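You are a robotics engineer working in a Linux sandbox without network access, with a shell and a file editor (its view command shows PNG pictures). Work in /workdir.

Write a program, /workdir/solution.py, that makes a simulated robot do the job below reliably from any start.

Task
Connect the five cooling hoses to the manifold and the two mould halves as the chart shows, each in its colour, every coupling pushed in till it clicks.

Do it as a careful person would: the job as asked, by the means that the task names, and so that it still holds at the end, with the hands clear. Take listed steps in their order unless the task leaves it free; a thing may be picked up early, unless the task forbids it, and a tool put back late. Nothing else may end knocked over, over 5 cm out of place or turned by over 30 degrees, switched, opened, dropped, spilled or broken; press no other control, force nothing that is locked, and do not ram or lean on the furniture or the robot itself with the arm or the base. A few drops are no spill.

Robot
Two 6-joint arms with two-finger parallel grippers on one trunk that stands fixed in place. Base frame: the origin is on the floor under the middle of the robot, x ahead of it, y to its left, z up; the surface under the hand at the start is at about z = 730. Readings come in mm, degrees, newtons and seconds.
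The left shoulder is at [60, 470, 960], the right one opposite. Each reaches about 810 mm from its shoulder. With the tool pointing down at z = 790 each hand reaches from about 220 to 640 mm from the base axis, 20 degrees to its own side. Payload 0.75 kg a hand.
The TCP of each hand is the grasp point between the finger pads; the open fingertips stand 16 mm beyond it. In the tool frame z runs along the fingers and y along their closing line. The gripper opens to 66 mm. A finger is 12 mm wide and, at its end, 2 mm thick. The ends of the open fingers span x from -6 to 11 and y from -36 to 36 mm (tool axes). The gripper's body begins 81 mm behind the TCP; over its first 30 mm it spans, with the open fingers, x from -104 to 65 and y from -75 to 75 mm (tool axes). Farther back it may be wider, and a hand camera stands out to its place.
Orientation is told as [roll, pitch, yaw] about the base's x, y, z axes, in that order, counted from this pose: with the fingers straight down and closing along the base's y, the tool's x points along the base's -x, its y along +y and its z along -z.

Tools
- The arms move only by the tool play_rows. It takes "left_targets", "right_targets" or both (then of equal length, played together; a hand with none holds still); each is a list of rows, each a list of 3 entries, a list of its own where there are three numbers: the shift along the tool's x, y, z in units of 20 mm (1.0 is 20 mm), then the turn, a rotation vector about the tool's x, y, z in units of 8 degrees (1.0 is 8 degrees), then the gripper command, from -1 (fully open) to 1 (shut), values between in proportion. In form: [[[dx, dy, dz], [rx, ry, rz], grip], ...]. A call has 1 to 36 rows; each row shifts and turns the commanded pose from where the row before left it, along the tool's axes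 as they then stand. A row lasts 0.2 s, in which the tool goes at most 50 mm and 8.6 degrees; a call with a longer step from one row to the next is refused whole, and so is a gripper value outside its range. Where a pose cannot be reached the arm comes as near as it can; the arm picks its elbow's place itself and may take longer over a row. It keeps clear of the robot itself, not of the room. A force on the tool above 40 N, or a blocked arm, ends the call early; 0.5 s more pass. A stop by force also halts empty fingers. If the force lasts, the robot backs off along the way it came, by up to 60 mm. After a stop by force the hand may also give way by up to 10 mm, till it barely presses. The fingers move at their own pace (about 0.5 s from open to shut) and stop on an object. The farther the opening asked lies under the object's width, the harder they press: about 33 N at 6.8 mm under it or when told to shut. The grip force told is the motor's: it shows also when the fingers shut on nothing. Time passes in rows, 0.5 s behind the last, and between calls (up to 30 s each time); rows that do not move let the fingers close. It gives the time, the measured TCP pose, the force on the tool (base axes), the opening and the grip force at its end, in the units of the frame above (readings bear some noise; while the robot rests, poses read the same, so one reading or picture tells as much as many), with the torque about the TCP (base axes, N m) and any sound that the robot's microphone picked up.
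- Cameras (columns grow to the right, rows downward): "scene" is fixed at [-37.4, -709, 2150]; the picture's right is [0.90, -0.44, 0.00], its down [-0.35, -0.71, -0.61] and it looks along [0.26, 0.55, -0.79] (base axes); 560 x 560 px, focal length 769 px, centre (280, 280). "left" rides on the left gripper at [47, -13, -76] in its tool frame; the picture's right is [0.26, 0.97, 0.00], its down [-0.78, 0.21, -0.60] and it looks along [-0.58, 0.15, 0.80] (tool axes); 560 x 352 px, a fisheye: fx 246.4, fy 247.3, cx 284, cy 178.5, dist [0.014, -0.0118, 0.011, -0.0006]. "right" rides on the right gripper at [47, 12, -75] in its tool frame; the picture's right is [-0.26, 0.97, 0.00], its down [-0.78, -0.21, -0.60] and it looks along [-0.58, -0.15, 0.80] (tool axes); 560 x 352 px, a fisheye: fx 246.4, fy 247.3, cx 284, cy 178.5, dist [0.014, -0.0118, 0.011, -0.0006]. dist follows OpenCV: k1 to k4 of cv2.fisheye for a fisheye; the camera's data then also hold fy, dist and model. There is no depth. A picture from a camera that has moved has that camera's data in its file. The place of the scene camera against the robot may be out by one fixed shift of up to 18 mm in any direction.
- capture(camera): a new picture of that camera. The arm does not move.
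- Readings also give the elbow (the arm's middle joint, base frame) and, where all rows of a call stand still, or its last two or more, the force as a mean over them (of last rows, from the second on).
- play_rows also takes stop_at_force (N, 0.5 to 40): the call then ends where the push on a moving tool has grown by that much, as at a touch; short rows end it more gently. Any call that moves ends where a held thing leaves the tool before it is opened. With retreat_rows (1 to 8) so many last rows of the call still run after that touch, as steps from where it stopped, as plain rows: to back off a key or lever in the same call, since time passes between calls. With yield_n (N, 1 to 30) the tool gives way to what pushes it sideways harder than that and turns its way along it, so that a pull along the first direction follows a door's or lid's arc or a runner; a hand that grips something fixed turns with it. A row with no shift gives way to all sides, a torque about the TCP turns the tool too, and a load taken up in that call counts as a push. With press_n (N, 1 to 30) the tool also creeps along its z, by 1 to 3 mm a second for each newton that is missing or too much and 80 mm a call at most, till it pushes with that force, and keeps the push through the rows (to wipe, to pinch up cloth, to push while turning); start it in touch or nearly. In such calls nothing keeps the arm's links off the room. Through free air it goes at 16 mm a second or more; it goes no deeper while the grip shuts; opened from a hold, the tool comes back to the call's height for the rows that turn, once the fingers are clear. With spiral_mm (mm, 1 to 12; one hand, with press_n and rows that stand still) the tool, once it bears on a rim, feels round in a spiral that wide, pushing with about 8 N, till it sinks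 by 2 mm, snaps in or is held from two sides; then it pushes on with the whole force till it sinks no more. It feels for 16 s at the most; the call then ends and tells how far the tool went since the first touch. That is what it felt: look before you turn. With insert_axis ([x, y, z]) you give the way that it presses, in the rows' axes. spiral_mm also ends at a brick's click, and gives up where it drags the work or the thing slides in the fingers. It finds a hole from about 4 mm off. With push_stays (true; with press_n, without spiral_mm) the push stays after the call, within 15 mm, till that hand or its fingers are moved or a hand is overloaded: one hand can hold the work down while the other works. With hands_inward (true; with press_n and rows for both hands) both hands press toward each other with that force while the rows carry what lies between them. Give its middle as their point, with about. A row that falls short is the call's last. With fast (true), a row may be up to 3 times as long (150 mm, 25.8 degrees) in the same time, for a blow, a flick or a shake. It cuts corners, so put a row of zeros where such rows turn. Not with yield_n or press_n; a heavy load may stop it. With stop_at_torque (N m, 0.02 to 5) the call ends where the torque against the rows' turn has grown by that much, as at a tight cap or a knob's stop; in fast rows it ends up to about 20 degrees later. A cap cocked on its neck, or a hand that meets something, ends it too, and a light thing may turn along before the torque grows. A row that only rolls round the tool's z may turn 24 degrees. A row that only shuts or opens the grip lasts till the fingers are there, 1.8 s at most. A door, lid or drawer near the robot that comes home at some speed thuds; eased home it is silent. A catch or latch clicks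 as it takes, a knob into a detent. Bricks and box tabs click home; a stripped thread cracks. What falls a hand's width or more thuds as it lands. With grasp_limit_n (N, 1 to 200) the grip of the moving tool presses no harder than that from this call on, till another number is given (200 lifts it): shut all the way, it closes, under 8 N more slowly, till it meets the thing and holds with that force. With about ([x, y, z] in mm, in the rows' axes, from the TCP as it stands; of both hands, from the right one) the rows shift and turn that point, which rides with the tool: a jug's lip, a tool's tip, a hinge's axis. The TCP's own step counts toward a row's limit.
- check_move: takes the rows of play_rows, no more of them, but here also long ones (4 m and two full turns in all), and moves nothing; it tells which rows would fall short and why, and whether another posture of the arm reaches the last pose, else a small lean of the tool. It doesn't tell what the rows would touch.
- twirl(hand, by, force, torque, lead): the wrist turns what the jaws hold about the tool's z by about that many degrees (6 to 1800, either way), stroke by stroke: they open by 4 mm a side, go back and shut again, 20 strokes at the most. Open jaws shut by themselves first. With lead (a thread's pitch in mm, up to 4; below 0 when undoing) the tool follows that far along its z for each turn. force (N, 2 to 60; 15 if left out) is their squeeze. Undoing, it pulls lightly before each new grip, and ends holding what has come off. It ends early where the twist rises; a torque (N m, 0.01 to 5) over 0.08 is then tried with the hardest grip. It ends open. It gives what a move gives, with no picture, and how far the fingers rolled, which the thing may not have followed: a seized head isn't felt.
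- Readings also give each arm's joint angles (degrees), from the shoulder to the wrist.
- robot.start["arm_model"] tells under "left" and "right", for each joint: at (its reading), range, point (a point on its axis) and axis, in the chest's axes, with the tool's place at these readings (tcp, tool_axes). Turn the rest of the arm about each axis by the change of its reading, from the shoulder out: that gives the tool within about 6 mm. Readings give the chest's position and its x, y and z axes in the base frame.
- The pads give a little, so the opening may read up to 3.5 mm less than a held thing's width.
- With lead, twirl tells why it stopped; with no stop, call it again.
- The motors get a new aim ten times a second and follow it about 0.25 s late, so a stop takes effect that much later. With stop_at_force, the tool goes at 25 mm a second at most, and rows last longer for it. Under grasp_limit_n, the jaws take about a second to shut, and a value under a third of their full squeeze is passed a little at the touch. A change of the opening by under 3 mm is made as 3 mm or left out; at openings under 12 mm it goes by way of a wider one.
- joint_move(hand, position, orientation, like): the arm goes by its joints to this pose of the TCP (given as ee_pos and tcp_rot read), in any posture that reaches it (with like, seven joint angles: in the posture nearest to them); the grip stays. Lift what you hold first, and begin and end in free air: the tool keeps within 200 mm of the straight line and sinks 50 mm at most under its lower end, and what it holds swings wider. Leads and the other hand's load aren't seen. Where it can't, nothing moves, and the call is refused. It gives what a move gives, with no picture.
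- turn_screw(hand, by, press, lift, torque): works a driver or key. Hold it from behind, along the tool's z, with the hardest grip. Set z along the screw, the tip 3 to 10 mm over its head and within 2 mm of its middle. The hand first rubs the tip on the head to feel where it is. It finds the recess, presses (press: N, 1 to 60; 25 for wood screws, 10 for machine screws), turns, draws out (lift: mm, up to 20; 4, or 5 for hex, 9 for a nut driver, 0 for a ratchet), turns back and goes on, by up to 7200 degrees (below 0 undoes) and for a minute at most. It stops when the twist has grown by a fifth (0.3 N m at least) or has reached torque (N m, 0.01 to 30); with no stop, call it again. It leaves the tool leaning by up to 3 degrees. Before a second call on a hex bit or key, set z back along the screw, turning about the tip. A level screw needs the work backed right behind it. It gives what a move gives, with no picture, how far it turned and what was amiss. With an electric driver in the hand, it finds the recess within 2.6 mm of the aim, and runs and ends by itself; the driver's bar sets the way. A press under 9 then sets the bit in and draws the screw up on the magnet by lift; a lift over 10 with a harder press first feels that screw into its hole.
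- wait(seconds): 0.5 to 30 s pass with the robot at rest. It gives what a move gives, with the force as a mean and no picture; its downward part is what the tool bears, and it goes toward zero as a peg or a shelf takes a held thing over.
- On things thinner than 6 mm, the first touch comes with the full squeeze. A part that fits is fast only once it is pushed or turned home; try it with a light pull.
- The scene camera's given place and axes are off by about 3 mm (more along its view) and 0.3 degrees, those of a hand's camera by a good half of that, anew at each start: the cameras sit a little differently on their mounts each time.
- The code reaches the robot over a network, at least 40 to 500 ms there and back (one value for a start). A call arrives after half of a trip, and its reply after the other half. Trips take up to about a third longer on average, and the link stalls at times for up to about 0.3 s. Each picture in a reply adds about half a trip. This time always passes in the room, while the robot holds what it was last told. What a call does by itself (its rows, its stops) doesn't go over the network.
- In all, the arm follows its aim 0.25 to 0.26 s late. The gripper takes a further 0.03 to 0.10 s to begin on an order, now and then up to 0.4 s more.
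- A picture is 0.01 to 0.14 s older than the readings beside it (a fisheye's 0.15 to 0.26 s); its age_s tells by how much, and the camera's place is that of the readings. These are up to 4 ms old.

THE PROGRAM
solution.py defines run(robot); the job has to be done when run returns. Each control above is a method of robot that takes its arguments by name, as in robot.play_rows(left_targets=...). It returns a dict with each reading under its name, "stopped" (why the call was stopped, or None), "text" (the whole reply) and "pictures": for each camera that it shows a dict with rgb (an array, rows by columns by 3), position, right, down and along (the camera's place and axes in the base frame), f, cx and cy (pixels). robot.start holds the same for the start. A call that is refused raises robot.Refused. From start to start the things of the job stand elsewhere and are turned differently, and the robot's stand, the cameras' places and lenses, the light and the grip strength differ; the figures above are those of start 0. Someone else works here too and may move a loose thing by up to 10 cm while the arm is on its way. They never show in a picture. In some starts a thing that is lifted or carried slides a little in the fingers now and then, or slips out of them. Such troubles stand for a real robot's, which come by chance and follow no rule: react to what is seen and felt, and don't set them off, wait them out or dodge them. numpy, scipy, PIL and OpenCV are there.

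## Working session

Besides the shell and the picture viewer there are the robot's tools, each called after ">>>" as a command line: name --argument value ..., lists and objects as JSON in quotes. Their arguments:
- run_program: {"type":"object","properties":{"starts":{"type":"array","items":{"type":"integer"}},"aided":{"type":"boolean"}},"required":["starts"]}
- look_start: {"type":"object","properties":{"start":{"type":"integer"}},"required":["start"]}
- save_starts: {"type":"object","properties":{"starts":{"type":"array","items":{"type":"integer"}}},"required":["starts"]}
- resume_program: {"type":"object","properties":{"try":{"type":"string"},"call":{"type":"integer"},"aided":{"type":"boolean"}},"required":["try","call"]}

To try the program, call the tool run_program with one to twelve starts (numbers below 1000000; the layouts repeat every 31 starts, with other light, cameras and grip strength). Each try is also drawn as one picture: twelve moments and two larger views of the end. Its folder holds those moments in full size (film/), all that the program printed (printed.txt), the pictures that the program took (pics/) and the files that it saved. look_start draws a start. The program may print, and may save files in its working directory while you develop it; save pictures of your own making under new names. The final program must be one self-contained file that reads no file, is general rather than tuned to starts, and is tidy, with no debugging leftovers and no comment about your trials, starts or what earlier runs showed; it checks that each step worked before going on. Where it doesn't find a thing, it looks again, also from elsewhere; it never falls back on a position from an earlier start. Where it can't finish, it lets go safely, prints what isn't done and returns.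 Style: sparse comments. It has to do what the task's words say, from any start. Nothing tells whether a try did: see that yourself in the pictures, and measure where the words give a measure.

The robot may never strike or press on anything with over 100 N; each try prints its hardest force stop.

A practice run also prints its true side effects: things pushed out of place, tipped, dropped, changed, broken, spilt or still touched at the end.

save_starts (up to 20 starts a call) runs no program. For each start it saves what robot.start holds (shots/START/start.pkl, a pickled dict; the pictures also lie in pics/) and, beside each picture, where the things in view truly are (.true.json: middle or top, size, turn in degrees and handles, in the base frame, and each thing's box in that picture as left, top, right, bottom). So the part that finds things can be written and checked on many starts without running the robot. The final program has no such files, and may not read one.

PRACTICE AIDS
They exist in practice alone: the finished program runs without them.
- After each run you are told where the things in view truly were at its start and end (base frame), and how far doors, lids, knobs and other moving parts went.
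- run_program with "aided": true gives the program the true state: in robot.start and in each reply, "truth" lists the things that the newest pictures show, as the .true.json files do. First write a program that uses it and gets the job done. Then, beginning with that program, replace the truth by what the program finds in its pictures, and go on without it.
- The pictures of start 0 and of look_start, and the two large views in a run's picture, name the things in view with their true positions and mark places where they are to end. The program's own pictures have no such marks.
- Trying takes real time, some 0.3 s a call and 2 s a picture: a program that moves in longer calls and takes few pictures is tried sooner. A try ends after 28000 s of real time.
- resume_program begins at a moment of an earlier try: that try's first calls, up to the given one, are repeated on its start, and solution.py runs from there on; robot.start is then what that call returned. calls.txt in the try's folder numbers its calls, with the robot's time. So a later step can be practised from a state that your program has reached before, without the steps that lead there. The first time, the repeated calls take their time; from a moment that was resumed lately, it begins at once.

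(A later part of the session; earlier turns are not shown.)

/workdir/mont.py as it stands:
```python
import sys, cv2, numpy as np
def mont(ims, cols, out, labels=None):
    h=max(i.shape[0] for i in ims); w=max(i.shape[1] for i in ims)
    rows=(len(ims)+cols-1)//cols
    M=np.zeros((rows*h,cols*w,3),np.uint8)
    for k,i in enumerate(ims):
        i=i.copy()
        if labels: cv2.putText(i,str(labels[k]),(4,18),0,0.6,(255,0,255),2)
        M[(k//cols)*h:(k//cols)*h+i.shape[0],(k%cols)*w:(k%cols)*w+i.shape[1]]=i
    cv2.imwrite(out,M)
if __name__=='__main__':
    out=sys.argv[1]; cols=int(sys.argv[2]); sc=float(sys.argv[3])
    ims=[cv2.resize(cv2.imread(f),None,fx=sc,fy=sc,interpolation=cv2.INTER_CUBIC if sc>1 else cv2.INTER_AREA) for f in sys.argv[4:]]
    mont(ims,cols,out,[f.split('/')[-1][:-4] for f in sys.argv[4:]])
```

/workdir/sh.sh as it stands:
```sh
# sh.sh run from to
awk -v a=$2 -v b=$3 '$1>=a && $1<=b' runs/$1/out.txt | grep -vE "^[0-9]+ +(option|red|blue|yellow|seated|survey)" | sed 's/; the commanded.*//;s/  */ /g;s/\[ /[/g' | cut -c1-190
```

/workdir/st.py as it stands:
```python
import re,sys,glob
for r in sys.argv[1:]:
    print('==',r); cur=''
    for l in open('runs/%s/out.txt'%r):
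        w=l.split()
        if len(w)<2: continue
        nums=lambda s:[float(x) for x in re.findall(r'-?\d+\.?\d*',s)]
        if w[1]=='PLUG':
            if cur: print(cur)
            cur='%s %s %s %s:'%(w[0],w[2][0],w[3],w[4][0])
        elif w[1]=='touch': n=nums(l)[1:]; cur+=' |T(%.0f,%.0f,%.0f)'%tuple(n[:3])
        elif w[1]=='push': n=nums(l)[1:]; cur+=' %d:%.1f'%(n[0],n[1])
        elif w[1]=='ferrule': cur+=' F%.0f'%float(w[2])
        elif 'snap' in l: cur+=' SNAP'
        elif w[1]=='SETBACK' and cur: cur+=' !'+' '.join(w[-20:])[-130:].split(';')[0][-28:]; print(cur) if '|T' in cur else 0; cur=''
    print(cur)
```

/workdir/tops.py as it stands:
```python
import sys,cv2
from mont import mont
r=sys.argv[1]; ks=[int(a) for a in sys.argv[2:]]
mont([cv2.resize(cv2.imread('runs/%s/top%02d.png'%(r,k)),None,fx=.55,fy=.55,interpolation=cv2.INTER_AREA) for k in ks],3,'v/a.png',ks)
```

```bash
cd /workdir && cat runs/020_start0/out.txt | grep -vE "^[0-9]+ +(down|rings|near|hover|held|push|shut|touch)" | sed 's/; the commanded.*//;s/  */ /g;s/\[ /[/g' | cut -c1-170 | head -230
```

```text
26 survey 1 {'red': [35, 65, 71], 'blue': [17, 50, 56], 'yellow': [4, 43, 44]} cpu 12
26 red True [-81.8 -376.5 11.6] -86 m1.06 [74. -91.2 104. ]
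26 red True [-144.9 -333.3 11.1] -98 m1.06 [-35.6 112.7 11.7] 66 m0.99 
26 blue True [-193.7 -19.2 11.8] 89 m1.05 [-199.2 -482.9 13.4] -91 m1.05 
26 blue True [-218.6 90. 11.6] 90 m1.05 [-222.9 -372.2 12.2] -91 m0.81 
26 yellow True [-38.6 -332. 10.8] -67 m1.07 [-157.1 -63. 11.3] 115 m1.06 
26 SHIFT red 1 left False [-42.9 -144.4 7.7 46.9 20. 0. ] 22.0 by [-173.9 -253. 85. 46.9 20. 0. ] to [-180. -235. 30. 76.9 20. 0. ] cpu 13
43 carry 0 [-0.8 0.3 -4.5] [0.4 -0.2 -4.2] 6.2
44 ** stopped in row 11 (left hand): the arm was blocked
44 carry 1 [91.6 86.6 -7.9] [1.9 -1.6 -0.7] 6.2
48 SETBACK the hose is caught
62 survey 2 {'red': [56, 97, 100], 'blue': [5, 48, 49], 'yellow': [27, 66, 66]} cpu 26
62 red True [-121.5 -387.1 10.8] -89 m1.06 [-62.7 44.7 4. ]
62 red True [-144.1 -332.9 11. ] -97 m1.06 [-35.1 113.4 11.6] 66 m0.93 
62 blue True [-192.7 -18.1 10. ] 89 m1.06 [-199. -482.8 12.5] -91 m1.05 
62 blue True [-222.7 -372.1 11.7] -91 m1.01 [-217. 91.9 10.6] 89 m1.01 
62 yellow True [-107. -366.9 11.2] -75 m1.06 [-174.7 -80.9 10.7] 101 m1.06 
62 option red [('F', None, 0.0)] covers 1.5 cost 31.7
62 option red [('3', ('left', 6.0), 0.9), ('B', ('left', 1.5), 1.6)] covers 1.0 cost 24.2
62 option blue [('2', ('left', 1.8), 0.6), ('C', ('right', 4.7), 0.0)] covers 2.8 cost 30.9
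62 option blue [('1', ('left', 5.1), 1.5), ('A', ('left', 1.2), 0.0)] covers 1.8 cost 29.1
62 option yellow [('E', None, 0.0), ('D', ('left', 9.7), 5.6)] covers 1.0 cost 17.5
62 PLUG red B left [-36.9 109.5 12.5 65.7 18.2 -7. ] 30.0 cpu 28
78 carry 0 [-2.9 1.8 0.2] [5.9 -1.5 -4.9] 14.4
79 carry 1 [0.1 -0.9 0.9] [5.1 -0.5 -4.2] 14.4
80 carry 2 [1.4 1.3 0.5] [5.6 -0.9 -4.5] 14.4
81 carry 3 [-0.7 2.5 -0.9] [-2. 0.8 0.9] 14.4
100 ferrule 8.6 [-0.6 -0.5 -0.3 0.1 -0.1 -0.1]
103 ** None snap
118 survey 3 {'red': [66, 84, 104], 'blue': [7, 50, 51], 'yellow': [23, 60, 63]} cpu 45
118 red True [-123.8 -388.3 10.8] -84 m1.06 [108.9 -87.6 4. ]
118 red True B 0 m1.00 [-138.6 -366.2 10.2] -83 m1.02 
118 blue True [-193. -17.7 9.3] 88 m1.06 [-198.8 -482.6 12.5] -91 m1.05 
118 blue True [-217. 92.5 9.3] 89 m1.04 [-222.8 -372. 12. ] -90 m0.94 
118 yellow True [-103.7 -362.3 9.7] -58 m1.07 [-182. -89. 10.3] 89 m0.98 
118 seated B [-13. 1.3 1.2] 1.06
118 option red [('3', None, 0.0)] covers 1.0 cost 25.3
118 SHIFT red 1 left True [-140.8 -361.2 13.5 -83.3 19.5 26. ] 30.0 by [-165.5 -345.6 85. -83.3 20. 0. ] to [-165. -400. 30. -83.3 20. 0. ] cpu 46
131 carry 0 [1.5 -0.1 -1.9] [2.7 -5.3 -5.3] 14.0
132 carry 1 [-4.8 -1.3 3.2] [-5.6 5.5 0.2] 14.0
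133 carry 2 [2.2 2.2 -1.7] [-5. 8.5 -0.2] 14.0
151 survey 4 {'red': [43, 81, 82], 'blue': [3, 47, 48], 'yellow': [15, 52, 55]} cpu 64
151 red True [-134.8 -394.2 10. ] -98 m1.06 [109. -90.5 4. ]
151 red True B 0 m1.00 [-167. -402.8 11.1] -84 m1.06 
151 blue True [-195. -17.7 9.9] 84 m1.06 [-199.4 -483. 12.3] -91 m1.05 
151 blue True [-216.8 92.1 10.1] 89 m1.05 [-222.1 -372.3 11.4] -90 m0.99 
151 yellow True [-142. -358.1 9.8] -84 m1.07 [-178.2 -61.8 10.2] 99 m1.06 
151 seated B [-12.8 0.3 -0.3] 1.06
151 option red [('3', ('left', 1.2), 0.0)] covers 1.0 cost 25.3
151 PLUG red 3 left [-167.5 -398.9 10.8 -83.6 20.9 0. ] 30.0 cpu 64
166 carry 0 [-1.4 -1.8 -4. ] [3.6 -7.6 -3.6] 14.4
167 carry 1 [-0.4 2.9 -2.5] [-0.5 -0.6 -5.3] 14.4
168 carry 2 [3.3 -2. 4.6] [5.2 -6.5 -3.6] 14.4
169 carry 3 [-1.6 -2.3 0.1] [4.3 -6.1 -2.3] 14.4
184 LEFT HALF IN
198 survey 5 {'red': [52, 52, 94], 'blue': [5, 50, 50], 'yellow': [19, 46, 58]} cpu 84
198 red False [-134.9 -394.7 10.3] -98 m1.06 [107.7 -79.4 4. ]
198 blue True [-195. -17.7 9.3] 84 m1.06 [-198.3 -482.6 12. ] -90 m1.06 
198 blue True [-217.1 91.7 9.2] 88 m1.05 [-222.1 -372.6 11.4] -90 m1.04 
198 yellow True [-181.1 -56.4 10.8] 92 m1.06 [-164.1 -350.9 10.8] -84 m1.06 
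198 seated B [-13.5 0.1 1.2] 1.06 3 [-15.3 -0.6 -1.3] 0.02
198 SHIFT red 1 left False [-25.1 -125.2 8.8 36.5 18.9 -13. ] 22.0 by [-189.5 -203.7 85. 36.5 20. 0. ] to [-150. -160. 30. 81.5 20. 0. ] cpu 85
214 carry 0 [-0.2 -1. 0.6] [5.2 -3.6 -4.6] 6.0
215 carry 1 [1.1 5.3 1.5] [-1.7 6.6 0.4] 6.0
216 carry 2 [-1.3 -4. 0.2] [-3.9 4.8 0.7] 6.0
234 survey 6 {'red': [38, 77, 77], 'blue': [2, 37, 47], 'yellow': [24, 63, 64]} cpu 109
234 red True [-92.1 -7.5 10.9] 69 m1.06 [-191.1 -459.4 12.8] -92 m1.06 
234 blue True [-200. -19.4 10.9] 85 m1.06 [-204.8 -484.6 11.9] -90 m1.05 
234 blue True [-217.5 91.5 10.5] 89 m1.05 [-220. -373.1 11.2] -95 m0.73 
234 yellow True [-196.2 -370.4 14.2] -91 m1.06 [-181.4 -74.7 11. ] 87 m1.06 
234 seated B [-13.6 0.1 0.5] 1.06 3 [-14.6 -0.5 -1.6] 0.02
234 option red [('4', ('left', 1.7), 7.3), ('F', None, 4.0)] covers 1.9 cost 27.8
234 option blue [('2', ('left', 5.7), 4.7), ('C', None, 0.0)] covers 0.0 cost 24.3
234 option blue [('A', ('left', 1.2), 4.0), ('1', None, 1.5)] covers 2.9 cost 31.9
234 option yellow [('E', None, 2.5), ('D', ('left', 7.7), 4.0)] covers 0.0 cost 16.0
234 PLUG yellow D left [-181.6 -78.7 10.7 86.8 22. 0. ] 25.0 cpu 111
249 carry 0 [-0.5 5.2 -1.6] [0.5 1.1 -4.2] 14.4
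250 carry 1 [-1.8 -1. -2.2] [-0.1 1.6 -5.1] 14.4
251 carry 2 [1.5 -0.1 2.7] [-3. 4.1 1.2] 14.4
252 carry 3 [-2.4 1. -3.1] [-5.8 7.2 2.3] 14.4
259 ** None thud, thud, thud, thud
260 ** None thud
271 ferrule 5.6 [0.3 0.9 -0.6 0.1 0.2 0.1]
273 ** None snap
288 survey 7 {'red': [38, 77, 77], 'blue': [60], 'yellow': [26, 60, 353]} cpu 124
288 red True [-121. -4.3 10.9] 78 m1.06 [-220. -458.2 11.7] -105 m1.06 
288 yellow True D 0 m1.00 [-286.8 -430.9 2. ] -157 m0.94 
288 seated B [-13.8 -0.3 0.6] 1.06 3 [-15.2 -0.2 -1. ] 0.02 D [-11.6 2.3 0.4] 1.06
288 option yellow [('E', ('left', 11.9), 0.0)] covers 0.0 cost 15.1
288 PLUG yellow E left [-283.3 -429.4 2.2 -157.1 16.8 0. ] 30.0 cpu 125
302 carry 0 [-5. 1.7 -3.4] [1.3 -4.3 -4.8] 14.4
303 carry 1 [-0.2 0.3 0.4] [-1.4 1.4 -3.8] 14.4
304 carry 2 [3. -1.5 1.1] [5.6 -9.5 -4.7] 14.4
305 carry 3 [-2.5 1.1 2.7] [-4.9 7.3 2.2] 14.4
316 missed 3.9066492199196547
331 ** None snap
346 survey 8 {'red': [31, 70, 76], 'blue': [60]} cpu 137
346 red True [-121.3 -4.3 11.4] 78 m1.06 [-220.3 -458. 11.7] -105 m1.06 
346 seated B [-14.2 -0.3 1.3] 1.06 3 [-15.7 -0.3 -0.9] 0.02 D [-11.5 3.1 0.6] 1.06 E [-12.6 1.7 0.5] 1.06
346 option red [('4', ('left', 1.4), 2.7), ('F', ('right', 1.2), 4.0)] covers 0.0 cost 23.3
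346 PLUG red 4 left [-122.1 -8.1 11.1 78. 20. 0. ] 30.0 cpu 138
360 carry 0 [0.5 2.8 -2. ] [-1. 1. -4.1] 14.4
361 carry 1 [-0.4 1.6 -0.8] [-0.1 1.9 -5.4] 14.4
362 carry 2 [0.1 -1.4 2.1] [-1.8 2.8 0.5] 14.4
363 carry 3 [-0.9 1.9 -2.2] [-4.4 5.4 0.3] 14.4
382 ferrule 8.4 [-0.8 0.8 0.4 0.2 -0.1 -0. ]
391 pull [-3.1 -0.2 -0.5 0.2 -0.5 0.2] [9.1 -4.4 -3.3]
392 pull [-21.2 -12.6 -4. -0.9 -1.4 0.1] [3.1 -5. -2.9]
392 SETBACK the coupling does not latch
402 seats B [-12.8 -0.7 -0.1] 1.06
405 seats 3 [-13.1 4.1 -0.3] 0.02
408 seats D [-11.7 0.8 0.2] 1.06 E [-11.8 -1.4 0.4] 1.06
408 RESEAT 3 [-12. -234. 46.] cpu 140
411 reseat 3 [-14.7 1.6 -0.1] 0.036058497388190364 TRUE [-135.5 -37.9 -25.1] tilt 92
414 ferrule 0.0 [1.1 -0.9 1.5 0. 0.2 -0.3]
428 survey 9 {'red': [67, 72, 75], 'blue': [60]} cpu 149
428 red False B 0 m1.00 [-132.8 -399.6 22.5]
428 red False [-125.9 -424. 21.5] -72 m1.06 [-36.5 -43.2 47.7]
428 seated B [-14. -0.2 1.1] 1.06 D [-11.4 2.6 0.6] 1.06 E [-12.6 1.5 0.8] 1.06
428 option red [('F', ('right', 3.3), 4.0)] covers 0.0 cost 31.4
428 PLUG red F right [-127.3 -419.9 22.3 -71.9 20.2 7. ] 30.0 cpu 150
444 carry 0 [-2. -2.8 -8.2] [-0.8 -0.5 -3.8] 14.4
445 ** None thud, thud
445 carry 1 [1.3 2.1 5.6] [-8. -12.2 0.6] 14.4
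446 ** None thud
446 carry 2 [-6.9 4.9 -1.2] [4.7 12.1 -3.6] 14.4
447 ** stopped in row 8 (right hand): the held thing left the tool
447 carry 3 [3.9 -9.3 0.1] [1. 1.4 0.3] 0.0
448 SETBACK the coupling slipped out
458 seats B [-13.6 -0.9 -0. ] 1.06
461 seats D [-12.7 -0.1 0.2] 1.06 E [-12.8 -2.1 0.2] 1.06
473 survey 10 {'red': [60, 62, 77], 'blue': [60]} cpu 157
473 red False B 0 m1.00 [40.9 -327.6 18.2] -17 m0.37 
473 seated B [-15. -0.1 2.4] 1.06 D [-11.7 1.2 0.7] 1.07 E [-13.7 -0. 2.1] 1.07
473 SHIFT red 1 left False [-34.4 -295.6 7.8 -29.6 21.2 0. ] 22.0 by [-131.9 -259.1 85. -29.6 20. 0. ] to [-135. -265. 30. -44.6 20. 0. ] cpu 158
489 carry 0 [2.5 1.5 -4.7] [6.5 -6. -3.9] 6.0
490 carry 1 [0.3 0. 3.6] [4.8 -5.4 -3.3] 6.0
491 carry 2 [-2.4 -0.2 1.5] [-5.7 5. -0.1] 6.0
500 seats B [-13.4 -0.4 -0. ] 1.06
503 seats D [-12.4 -0.7 0.1] 1.06 E [-12.6 -2.7 0.3] 1.06
515 survey 11 {'red': [33, 39, 78], 'blue': [60]} cpu 165
515 red True B 0 m1.00 [-104. -342.6 4. ]
515 red True [-84.4 -359.7 8.3] -39 m1.06 [-35.9 -42.5 41.6]
515 seated B [-13.8 0.1 0.4] 1.06 D [-12.1 1.6 0.8] 1.06 E [-13.3 0.4 0.7] 1.06
515 option red [] covers 0.0 cost 28.6
515 option red [] covers 0.0 cost 28.6
515 option red [('F', None, 4.0)] covers 0.0 cost 28.6
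527 survey 12 {'red': [34, 39, 78], 'blue': [60]} cpu 170
527 red True B 0 m1.00 [-103.1 -344. 4. ]
527 red True [-84.8 -359.3 9. ] -38 m1.06 [-36.5 -41.4 43.2]
527 seated B [-14.3 -0. 0.9] 1.06 D [-11.2 1.7 -0.1] 1.06 E [-12.6 0.3 0.3] 1.06
527 option red [] covers 0.0 cost 28.6
527 option red [] covers 0.0 cost 28.6
527 option red [('F', None, 4.0)] covers 0.0 cost 28.6
539 survey 13 {'red': [34, 40, 78], 'blue': [60]} cpu 174
539 red True B 0 m1.00 [-103.4 -345.1 4. ]
539 red True [-84.7 -359.7 9.4] -40 m1.06 [-36.8 -41.9 49. ]
539 seated B [-14. 0.1 1. ] 1.06 D [-11.2 1.6 -0.1] 1.06 E [-12.5 0.1 0.2] 1.06
539 option red [] covers 0.0 cost 28.6
539 option red [] covers 0.0 cost 28.6
539 option red [('F', None, 4.0)] covers 0.0 cost 28.6
551 survey 14 {'red': [33, 39, 78], 'blue': [60]} cpu 179
551 red True B 0 m1.00 [-103.4 -343.5 4. ]
551 red True [-84.2 -359.6 8.9] -39 m1.06 [-38.9 -41.7 50.2]
551 seated B [-14.2 0.3 2.4] 1.06 D [-11. 1. 0.5] 1.07 E [-12.3 -0.1 2. ] 1.07
551 option red [] covers 0.0 cost 28.6
551 option red [] covers 0.0 cost 28.6
551 option red [('F', None, 4.0)] covers 0.0 cost 28.6
554 seats B [-13.1 -0.5 0. ] 1.06
557 seats D [-11.8 -0.6 0.2] 1.06 E [-11.9 -2.8 0.3] 1.06
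569 survey 15 {'red': [33, 38, 77], 'blue': [60]} cpu 186
569 red True B 0 m1.00 [-103.6 -343.3 4. ]
569 red True [-84.3 -359.7 8.1] -39 m1.06 [-37.4 -42.6 46.9]
569 seated B [-13.8 -0.1 0.7] 1.06 D [-11.7 1.6 0.5] 1.06 E [-12.9 0.4 0.7] 1.06
569 option red [] covers 0.0 cost 28.6
569 option red [] covers 0.0 cost 28.6
569 option red [('F', None, 4.0)] covers 0.0 cost 28.6
581 survey 16 {'red': [34, 39, 78], 'blue': [60]} cpu 191
581 red True B 0 m1.00 [-102.9 -344.4 4. ]
581 red True [-84.4 -359.4 9.1] -38 m1.06 [-37.8 -43.5 49.6]
581 seated B [-14.1 0. 1. ] 1.06 D [-10.9 1.7 0.1] 1.06 E [-12.3 0.2 0.4] 1.06
581 option red [] covers 0.0 cost 28.6
581 option red [] covers 0.0 cost 28.6
581 option red [('F', None, 4.0)] covers 0.0 cost 28.6
593 survey 17 {'red': [33, 39, 78], 'blue': [60]} cpu 197
593 red True B 0 m1.00 [-103.1 -344. 4. ]
593 red True [-84.6 -359.4 9.1] -39 m1.06 [-37.4 -40.6 46.1]
593 seated B [-13.9 0.1 0.7] 1.06 D [-11.1 1.5 0. ] 1.06 E [-12.4 0.1 0.4] 1.06
593 option red [] covers 0.0 cost 28.6
593 option red [] covers 0.0 cost 28.6
593 option red [('F', None, 4.0)] covers 0.0 cost 28.6
605 survey 18 {'red': [34, 39, 78], 'blue': [60]} cpu 201
605 red True B 0 m1.00 [-103.4 -343.7 4. ]
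605 red True [-84. -359.7 9. ] -38 m1.06 [-37.7 -41.6 45.5]
605 seated B [-14.1 0.3 1.7] 1.06 D [-10.9 0.9 0.6] 1.07 E [-13. -0.1 2.3] 1.07
605 option red [] covers 0.0 cost 28.6
605 option red [] covers 0.0 cost 28.6
605 option red [('F', None, 4.0)] covers 0.0 cost 28.6
608 seats B [-13.2 -0.4 -0. ] 1.06
611 seats D [-11.5 -0.6 0.2] 1.06 E [-11.6 -2.8 0.3] 1.06
623 survey 19 {'red': [33, 39, 78], 'blue': [60]} cpu 207
623 red True B 0 m1.00 [-102.7 -343.6 4. ]
623 red True [-84.2 -359.7 8.3] -39 m1.06 [-37.7 -42.6 48.2]
623 seated B [-13.3 0. 0.2] 1.06 D [-11.6 1.7 0.6] 1.06 E [-12.9 0.3 0.6] 1.06
623 option red [] covers 0.0 cost 28.6
623 option red [] covers 0.0 cost 28.6
623 option red [('F', None, 4.0)] covers 0.0 cost 28.6
623 END False ['B', 'D', 'E']
```

```bash
cd /workdir && python3 tops.py 020_start0 1 2 3 4 5 6 7 8 9
```

```text
(no output)
```

View /workdir/v/a.png

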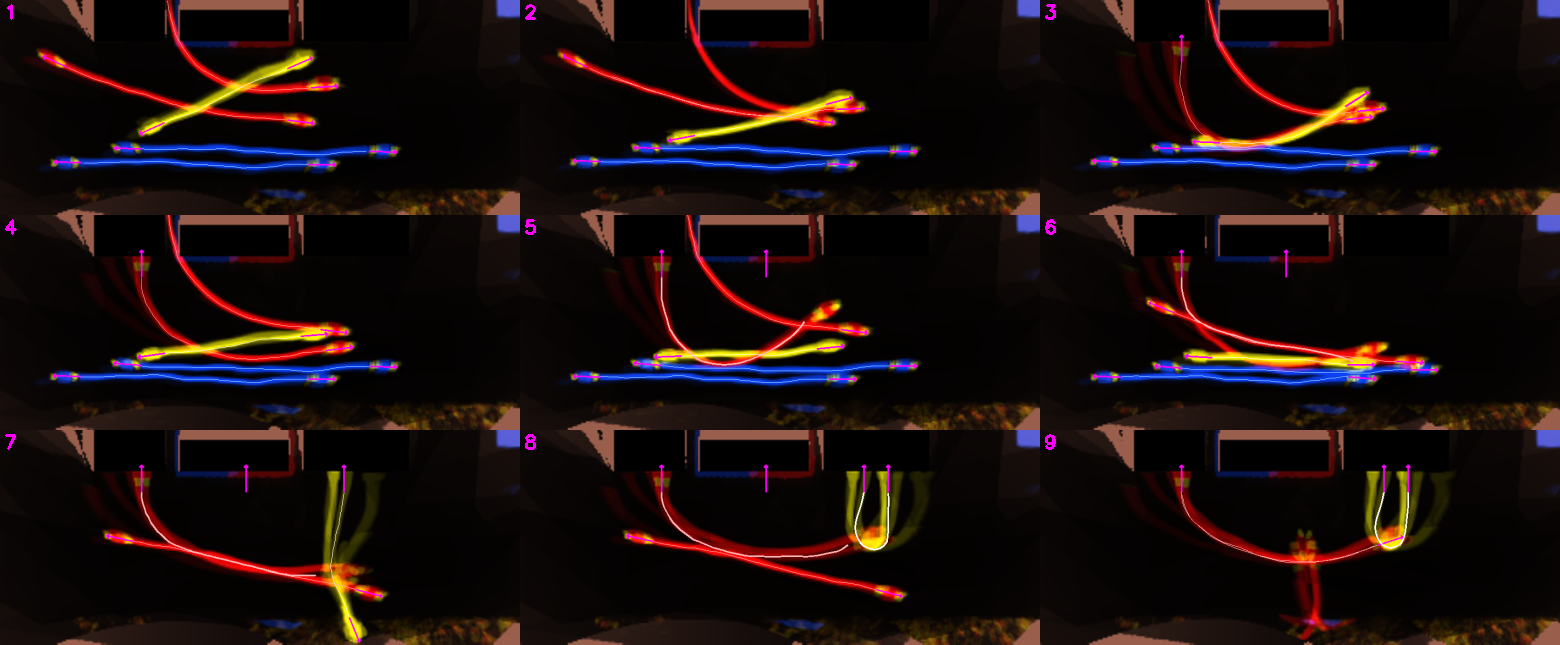

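```bash
cd /workdir && which gcc cc g++ clang tcc; python3 -c "import numba" ; python3 - <<'E'
import cv2,glob
from mont import mont
ims=[];names=[]
for r in ('019_start1','019_start7','020_start24'):
    for f in sorted(glob.glob('runs/%s/top*.png'%r))[:12]:
        ims.append(cv2.resize(cv2.imread(f),None,fx=.42,fy=.42,interpolation=cv2.INTER_AREA)); names.append(r[-3:]+' '+f[-6:-4])
mont(ims,4,'v/a.png',names)
E
grep -hE "PLUG|SHIFT|SETBACK" runs/019_start1/out.txt runs/019_start7/out.txt runs/020_start24/out.txt | cut -c1-110
```

```text
26 PLUG blue 2 left [-178.1 -122.     8.8   92.5   21.     0. ] 25.0 cpu 11
65 PLUG blue C left [-175.2 -542.9   10.1  -82.2   27.3    7. ] 30.0 cpu 22
118 PLUG red B left [-165.4   49.9    8.5   91.8   20.9    0. ] 30.0 cpu 33
160 PLUG red 3 left [-160.9 -391.2    9.2  -75.2   20.     7. ] 30.0 cpu 41
214 PLUG blue A left [-210.8   50.9    8.5   87.8   20.2    0. ] 30.0 cpu 52
268 PLUG blue 1 left [-254.3 -330.7    9.7 -101.6   20.1   -7. ] 30.0 cpu 62
321 PLUG red F right [-112.4 -498.8   10.   -91.3   21.1   14. ] 30.0 cpu 72
367 PLUG red 4 left [-148.2 -153.     8.8   73.5   32.1    0. ] 30.0 cpu 80
370 SETBACK it is not where it was
384 PLUG red 4 left [-148.2 -153.9   10.    73.7   32.5    7. ] 30.0 cpu 87
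387 SETBACK it is not where it was
401 PLUG red 4 left [-148.1 -153.7    9.8   73.6   32.2   -7. ] 30.0 cpu 94
458 PLUG yellow E left [ -33.1 -460.5   10.9  -86.    22.4   14. ] 30.0 cpu 101
500 PLUG yellow D left [-168.6 -262.2    9.3   84.3   21.7    0. ] 21.0 cpu 110
26 PLUG red B left [-118.8   -8.4   11.9   87.5   21.3    0. ] 30.0 cpu 12
78 PLUG red 3 left [-156.9 -405.     9.5  -81.6   20.9    0. ] 25.0 cpu 25
132 PLUG blue A left [-188.9   11.7   11.7   90.3   20.7    0. ] 30.0 cpu 36
173 PLUG blue 1 left [-206.5 -347.7    7.3  -89.7   19.9    0. ] 25.0 cpu 45
216 PLUG red F right [ -33.5 -477.1   12.1  -90.3   21.3   20. ] 30.0 cpu 55
259 SHIFT red 1 left False [-118.1 -257.6    7.7   66.2   20.     0. ] 22.0 by [-138.4 -303.6   85.    66.2   
290 PLUG red 4 left [-213.7 -251.8   11.2   66.5   18.2   20. ] 30.0 cpu 77
341 PLUG blue 2 left [-226.9  -21.5   10.9   89.4   19.6    0. ] 30.0 cpu 87
354 SETBACK stopped in row 1 (left hand): the force on the tool passed its limit at 40 N (the readings are fro
368 PLUG blue C right [-218.4 -478.4    8.1  -88.8   21.3    0. ] 30.0 cpu 95
407 PLUG blue 2 left [-237.6  -31.3   11.8   94.9   20.3    7. ] 30.0 cpu 103
450 PLUG yellow E left [ -90.1 -363.7   11.5  -86.1   33.8    7. ] 30.0 cpu 110
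464 SETBACK the coupling is not seen in the fingers
483 PLUG yellow E right [ -59.6 -454.6    8.7  -19.3   18.9    0. ] 30.0 cpu 117
536 PLUG yellow D right [-284.2 -430.8   -4.2  166.2   21.5    0. ] 30.0 cpu 123
586 SETBACK stopped in row 1 (right hand): the arm was blocked; the commanded pose is now the measured one
602 PLUG yellow D right [ -76.4 -401.6   27.8   13.1    9.8    7. ] 21.0 cpu 131
613 SETBACK the fingers did not shut on it
627 SHIFT yellow 1 right False [-158.  -461.7    8.9  139.4  -10.5  -26. ] 13.0 by [-140.2 -494.    85.   139.
659 SHIFT yellow 1 right False [-177.5 -410.6   27.1   77.   -10.1  -13. ] 17.0 by [-185.9 -417.6   85.    77.
669 SETBACK the fingers did not shut on it
683 SHIFT yellow 1 right False [-137.8 -498.9   25.   154.2   35.9    0. ] 17.0 by [ -86.  -524.    85.   154.
712 PLUG yellow D right [-142.8 -369.3   13.4   80.3    3.9    7. ] 25.0 cpu 177
28 PLUG yellow D left [-88.4 -81.6  12.8 102.   21.2  -7. ] 30.0 cpu 17
87 PLUG yellow E right [ -32.  -554.5    4.5  -25.    11.1    7. ] 25.0 cpu 32
138 PLUG red 3 left [-142.7 -322.4    7.6  -99.2   21.7    0. ] 30.0 cpu 47
194 PLUG red B left [-116.3  106.9    9.8   59.7   19.9    0. ] 30.0 cpu 57
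251 PLUG red F right [ -64.9 -547.3   11.   -97.7   21.2   14. ] 30.0 cpu 68
297 PLUG red 4 left [ -80.3 -154.6    9.4   58.7   22.5    0. ] 30.0 cpu 78
368 PLUG blue 2 left [-169.1  -74.5    9.5   88.4   22.4    0. ] 30.0 cpu 89
415 SETBACK the coupling does not latch
443 PLUG blue C right [-185.2 -575.7    9.4  -84.6   19.8    0. ] 30.0 cpu 99
490 PLUG blue 2 left [ -95.9 -101.8   11.9   41.6   10.8    7. ] 25.0 cpu 109
555 PLUG blue A left [-235.7   47.3   12.1   88.8   20.6   20. ] 30.0 cpu 117
622 SHIFT blue 1 left True [-242.  -334.9   10.3  -94.7    0.   -26. ] 30.0 by [-218.  -336.9   85.   -94.7   
657 PLUG blue 1 left [-207.3 -359.2    8.9  -93.2   20.3   -7. ] 30.0 cpu 135which: no gcc in (/usr/local/sbin:/usr/local/bin:/usr/sbin:/usr/bin:/sbin:/bin)
which: no cc in (/usr/local/sbin:/usr/local/bin:/usr/sbin:/usr/bin:/sbin:/bin)
which: no g++ in (/usr/local/sbin:/usr/local/bin:/usr/sbin:/usr/bin:/sbin:/bin)
which: no clang in (/usr/local/sbin:/usr/local/bin:/usr/sbin:/usr/bin:/sbin:/bin)
which: no tcc in (/usr/local/sbin:/usr/local/bin:/usr/sbin:/usr/bin:/sbin:/bin)
Traceback (most recent call last):
  File "<string>", line 1, in <module>
    import numba
ModuleNotFoundError: No module named 'numba'
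```

View /workdir/v/a.png

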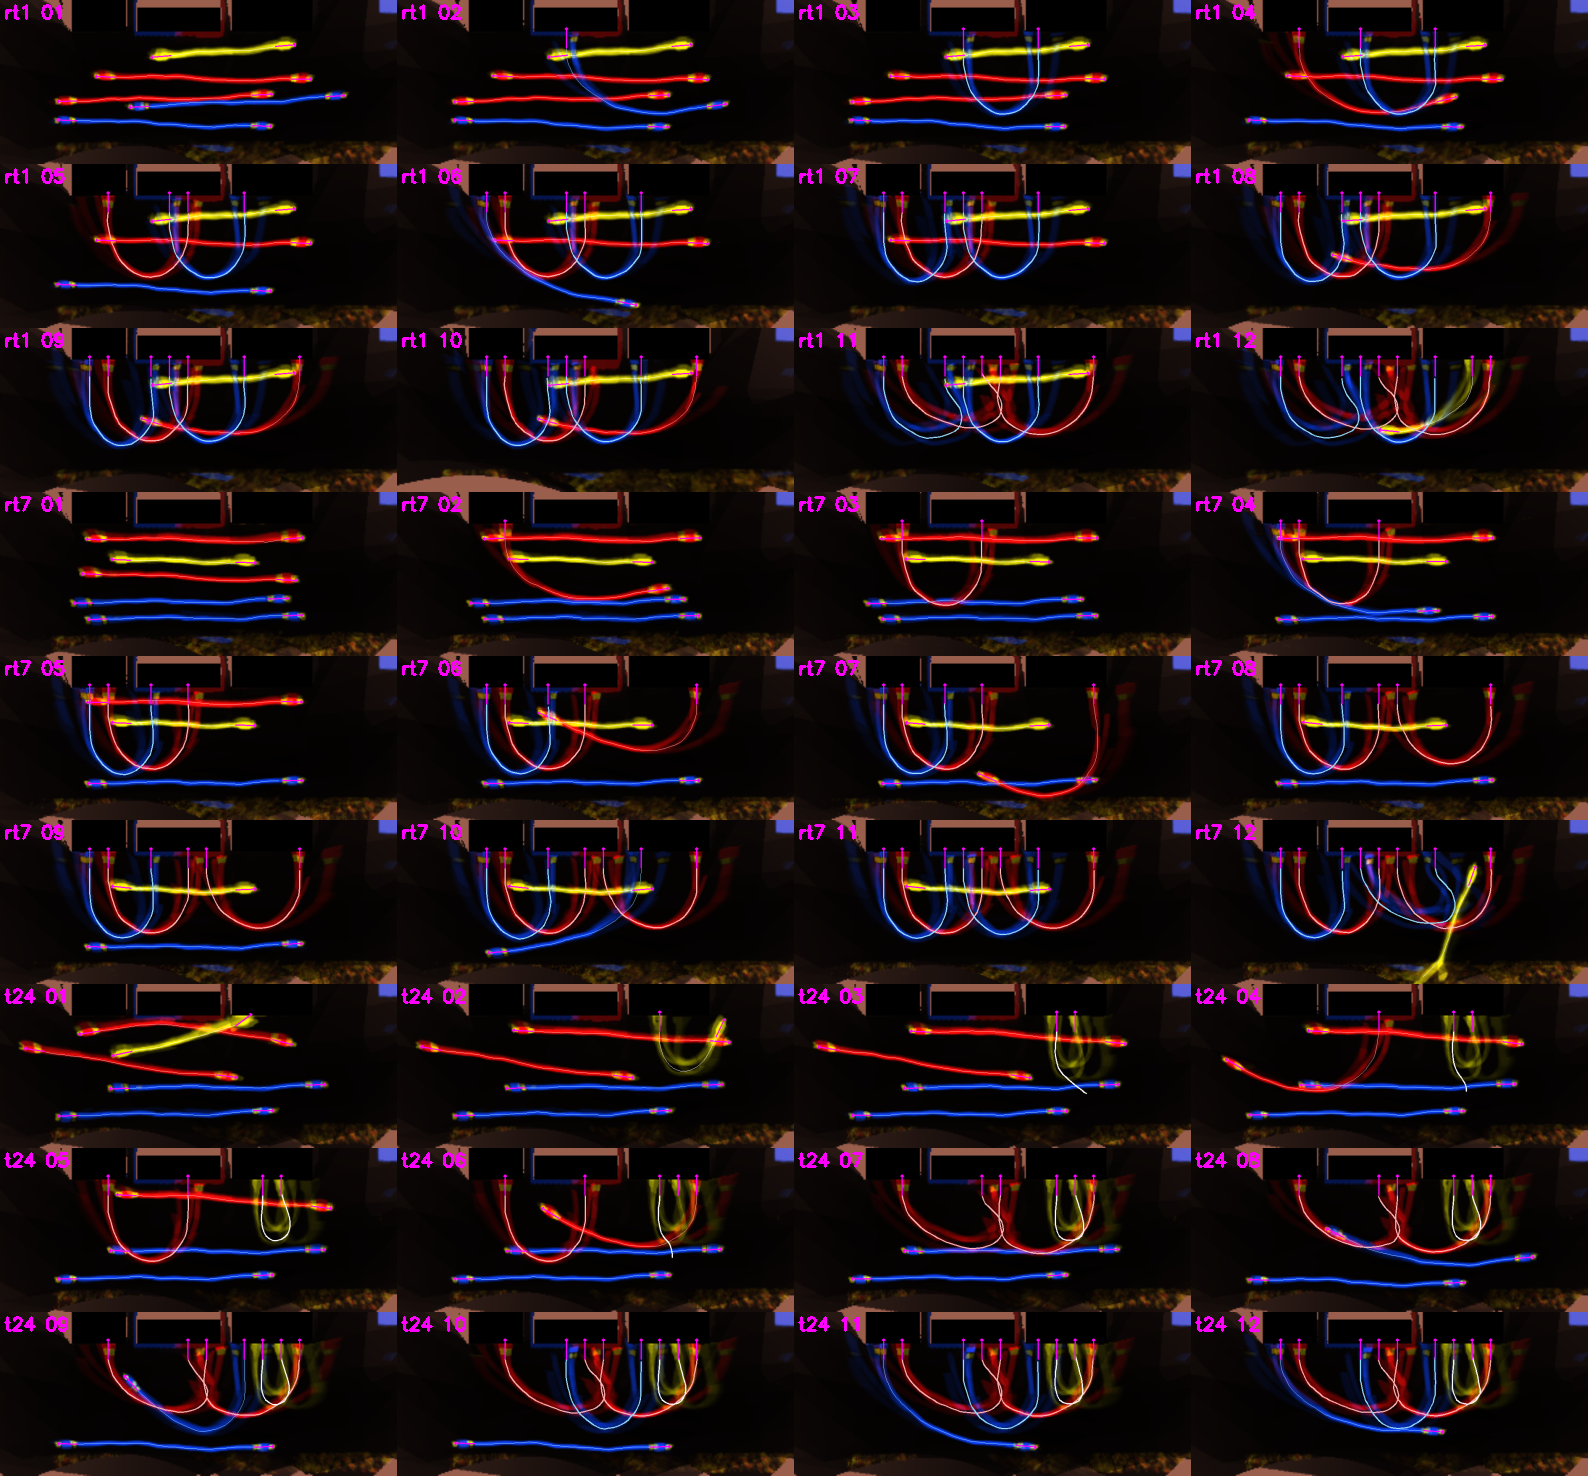

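```bash
cd /workdir && sh sh.sh 020_start0 360 392; echo; sh sh.sh 020_start24 382 415; python3 st.py 019_start1 019_start7 020_start24 020_start0
```

```text
360 carry 0 [0.5 2.8 -2. ] [-1. 1. -4.1] 14.4
361 carry 1 [-0.4 1.6 -0.8] [-0.1 1.9 -5.4] 14.4
362 carry 2 [0.1 -1.4 2.1] [-1.8 2.8 0.5] 14.4
363 carry 3 [-0.9 1.9 -2.2] [-4.4 5.4 0.3] 14.4
365 held [-4.4 0.3 15.3] from [-3.8 -0. 15.1] ang [0.2 19.9] 20 m 0.64 ['F', '4'] now [-45. -5.1 -7.4] TRUE [-4. 0.8 1.6] tilt 90
367 rings ['F', '4'] [-27.9 -6.5 -1. ]
370 near [-3.3 -0.6 0.5]
371 touch [2. 0.1 -0.3] [-7.2 5.6 1.7]
372 push 6 [4.3 -0.9 -0.6] [-8.4 2.5 -3.7]
373 push 10 [7.1 -0.6 0.6] [-11.7 2.2 -3.5]
374 push 14 [9.9 -0.7 1.4] [-18.9 5.4 -2.3]
375 push 17 [10.7 -1. 0.7] [-24.3 5.8 -0.4]
376 push 20 [11.8 -1.1 1. ] [-26.2 7.1 -5.1]
377 push 23 [14.6 -1.1 1.5] [-25.9 5. -3.9]
382 ferrule 8.4 [-0.8 0.8 0.4 0.2 -0.1 -0. ]
383 push 10 [-0.2 1.2 0.6] [-8.3 -0.2 -1.7]
384 push 16 [0.2 1. 1.2] [-17.2 1.8 -2.6]
385 push 20 [0.9 0.7 2.2] [-22.9 4.5 -3.5]
386 push 23 [1.4 0.6 2.7] [-25.5 5.2 -4.8]
387 push 26 [1.6 0.3 2.7] [-25.7 3. -5.5]
388 push 28 [1.7 0.2 2.8] [-26.1 2.2 -4.8]
389 push 30 [3.3 0.1 3.2] [-29.2 5. -5.3]
391 pull [-3.1 -0.2 -0.5 0.2 -0.5 0.2] [9.1 -4.4 -3.3]
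392 pull [-21.2 -12.6 -4. -0.9 -1.4 0.1] [3.1 -5. -2.9]
392 SETBACK the coupling does not latch

382 shut 14.7 [0. 0.5 -0.5 -0. -0.1 -0.1] [2.2 -2.5 3.5]
383 carry 0 [-0.6 1.9 -0.6] [0.1 1.1 -4.5] 14.4
384 carry 1 [-0.1 -1.6 -1.1] [-0.2 -0.7 -3.9] 14.4
385 carry 2 [0.2 1. 1. ] [1.8 -5.5 -3. ] 14.7
386 carry 3 [-3.3 0.6 -1.7] [-3.9 3. 0.5] 14.7
388 held [-3.7 3. 15.1] from [-3.8 0. 15.1] ang [-0.2 18. ] 20 m 0.79 ['C', '2'] now [-45. -1.2 -8.6] TRUE [-3.9 0.1 0.9] tilt 89
390 rings ['C', '2'] [-25.1 -2.1 -0.7]
393 near [-4.9 -0.2 -0. ]
394 touch [2.4 -1.8 -0.3] [-4.4 4. 1. ]
395 push 6 [5.3 -1. 0.8] [-11.2 4.5 -3.1]
396 push 10 [8.5 -1. 1.1] [-14.8 5. -4.7]
397 push 14 [9.1 -1.7 0.4] [-18.2 4.9 -1.9]
398 push 17 [10. -1.6 0.6] [-22.8 6.2 -2. ]
399 push 20 [11.3 -1.7 0.2] [-24.8 6.6 -2.6]
400 push 23 [14.1 -1.8 0.8] [-21.3 0.5 -5.3]
405 ferrule 8.1 [-0.4 -0.9 -0.3 0.1 0.1 -0.5]
406 push 10 [-0.2 -0.5 0.8] [-9.8 0. -0.8]
407 push 16 [-0.1 -1. 1.7] [-17.3 -0.3 -4.3]
408 push 20 [0.1 -1.2 2. ] [-21.9 2.9 -4.3]
409 push 23 [0.6 -1.6 2.4] [-23.8 3.3 -3.9]
410 push 26 [1.4 -2. 2.9] [-28.2 4.6 -2.1]
411 push 28 [2.6 -2.7 3.3] [-26.3 0.9 -2.8]
412 push 30 [4.1 -2.7 3.6] [-26.5 2.1 -6.4]
414 pull [-5.1 -0.7 -0.9 0.8 -0.8 0.1] [3.9 -1.8 -2. ]
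415 pull [-15.4 -5.2 -3.2 0.4 -1.6 0.1] [2.5 -3. -1.6]
415 SETBACK the coupling does not latch
== 019_start1
26 b 2 l: |T(0,-1,0) 6:3.6 10:7.8 13:9.1 16:10.0 SNAP 19:13.8
65 b C l: |T(-2,-1,-2) 6:2.5 10:5.6 13:6.1 16:6.5 19:6.7 22:7.7 24:8.3 F9 10:-12.6 16:-11.6 SNAP 20:-7.0
118 r B l: |T(1,-0,-1) 6:3.7 10:8.0 13:9.9 16:10.8 SNAP 19:14.7
160 r 3 l: |T(-1,-2,-2) 6:-0.9 10:-0.5 13:-0.4 |T(3,-0,0) 6:5.0 10:9.2 13:10.2 16:10.7 SNAP 19:14.9
214 b A l: |T(-1,-0,-3) 6:-1.0 10:-0.9 13:-0.8 |T(2,0,-1) 6:5.9 10:9.9 13:11.4 SNAP 16:15.4
268 b 1 l: |T(-2,1,-4) 6:-1.5 10:-1.4 13:-1.2 |T(3,0,-0) 6:4.6 10:8.7 13:10.5 16:11.3 SNAP 19:15.9
321 r F r: |T(4,1,0) 6:7.7 10:9.9 13:11.0 16:11.5 19:12.1 22:14.8 SNAP 24:19.7
401 r 4 l: |T(-2,-1,-3) 6:0.3 10:1.2 13:1.9 |T(-2,-1,-2) 6:0.3 10:0.8 13:3.6 16:3.9 19:4.4 22:7.5 SNAP 24:13.1
458 y E l: |T(1,-2,1) 6:3.0 10:7.7 13:9.5 SNAP 16:13.9
500 y D l: |T(2,-2,-1) 6:5.2 10:8.5 13:9.1 16:9.5 19:10.8 22:12.8 SNAP 24:19.3
== 019_start7
26 r B l: |T(3,-1,-0) 6:4.8 10:7.2 13:7.4 16:8.3 19:9.2 22:10.0 24:10.6 F5 10:-10.8 16:-9.5 SNAP 20:-4.9
78 r 3 l: |T(1,-1,0) 6:3.1 10:6.8 13:7.7 16:8.2 19:9.0 22:9.3 24:10.0 F8 10:-11.2 16:-10.4 SNAP 20:-6.5
132 b A l: |T(2,-1,-0) 6:7.1 10:9.0 13:10.3 16:10.8 SNAP 19:14.6
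173 b 1 l: |T(2,-1,0) 6:4.9 10:8.8 13:9.7 16:10.0 19:10.3 22:11.0 SNAP 24:14.7
216 r F r: |T(2,2,0) 6:4.3 10:7.5 13:8.0 16:9.0 19:9.7 SNAP 22:15.2
290 r 4 l: |T(2,-1,0) 6:4.5 10:7.8 13:8.9 16:9.6 19:10.0 22:10.4 24:11.2 F8 10:-10.0 16:-9.8 SNAP 20:-5.6
368 b C r: |T(2,1,-0) 6:5.0 10:8.8 13:10.5 SNAP 16:15.1
407 b 2 l: |T(2,-1,-0) 6:5.2 10:9.3 13:10.6 16:11.0 SNAP 19:15.1
483 y E r: |T(4,0,-1) 6:6.5 10:9.7 13:9.8 16:9.9 19:10.1 22:10.2 24:10.5 F9 10:-7.4 16:-6.2 20:-5.4 SNAP 23:-1.2
536 y D r: |T(2,1,-0) 6:5.6 10:8.7 13:11.4 16:11.8 19:12.0 22:12.5 24:14.5 F10 10:0.7 16:1.2 20:1.6 23:1.8 26:2.0 28:2.4 30:2.7 !t hand): the arm was blocked
712 y D r: |T(1,2,0) 6:3.7 10:7.5 13:9.1 16:9.8 19:10.6 SNAP 22:14.7
== 020_start24
28 y D l: |T(1,0,0) 6:5.1 10:5.9 14:6.4 |T(-4,-4,-3) 6:-1.1 10:2.7 14:4.0 17:5.3 20:5.8 SNAP 23:10.4
87 y E r: |T(2,-1,1) 6:5.9 10:7.3 14:9.8 17:10.0 20:10.5 23:10.7
138 r 3 l: |T(2,-1,-0) 6:3.9 10:7.6 14:8.3 17:9.2 20:9.7 23:10.3 F9 10:2.6 SNAP 16:7.8
194 r B l: |T(1,2,-1) 6:4.0 10:8.0 14:8.5 17:9.5 20:10.1 23:10.7 F5 10:-1.3 16:-0.9 20:-0.4 23:0.5 SNAP 26:5.7
251 r F r: |T(0,2,0) 6:2.4 10:7.6 14:8.8 17:9.5 SNAP 20:14.0
297 r 4 l: |T(-1,-1,-0) 6:-1.2 10:-1.1 |T(0,-2,-0) 6:0.1 10:0.2 |T(1,0,-2) 6:3.1 10:5.7 14:9.7 17:10.8 SNAP 20:14.8
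368 b 2 l: |T(2,-2,-0) 6:5.3 10:8.5 14:9.1 17:10.0 20:11.3 23:14.1 F8 10:-0.2 16:-0.1 20:0.1 23:0.6 26:1.4 28:2.6 30:4.1 ! the coupling does not latch
443 b C r: |T(1,2,0) 6:4.4 10:8.5 14:10.1 17:10.6 SNAP 20:15.4
490 b 2 l: |T(2,-1,-1) 6:3.8 10:4.5 14:4.6 |T(2,0,0) 6:3.6 10:5.2 14:5.6 17:7.0 20:7.2 23:7.4
555 b A l: |T(-2,0,-2) 6:-2.3 10:-2.2 |T(2,1,1) 6:4.4 10:8.0 14:9.1 17:10.3 20:12.7 23:17.6 F9 10:1.6 SNAP 16:6.7
657 b 1 l: |T(2,0,-1) 6:5.0 10:8.1 14:9.6 17:10.2 20:11.2 SNAP 23:15.3 F6 10:2.1 16:3.6 SNAP 20:8.2
== 020_start0
62 r B l: |T(2,-1,-1) 6:5.4 10:8.5 14:9.0 17:9.4 20:10.4 23:11.2 F9 10:0.8 16:2.1 SNAP 20:6.2
151 r 3 l: |T(2,0,1) 6:5.1 10:6.8 14:7.2 17:7.2 20:7.3 23:7.3
234 y D l: |T(3,-1,-1) 6:4.9 10:8.3 14:8.9 17:10.6 20:11.1 23:13.2 F6 10:0.4 SNAP 16:2.7
288 y E l: |T(-3,-4,-1) 6:-2.8 10:-2.9 |T(2,-1,1) 6:2.4 10:5.3 14:8.5 17:10.5 20:11.5 SNAP 23:15.8
346 r 4 l: |T(2,0,-0) 6:4.3 10:7.1 14:9.9 17:10.7 20:11.8 23:14.6 F8 10:-0.2 16:0.2 20:0.9 23:1.4 26:1.6 28:1.7 30:3.3 ! the coupling does not latch
 F0
```

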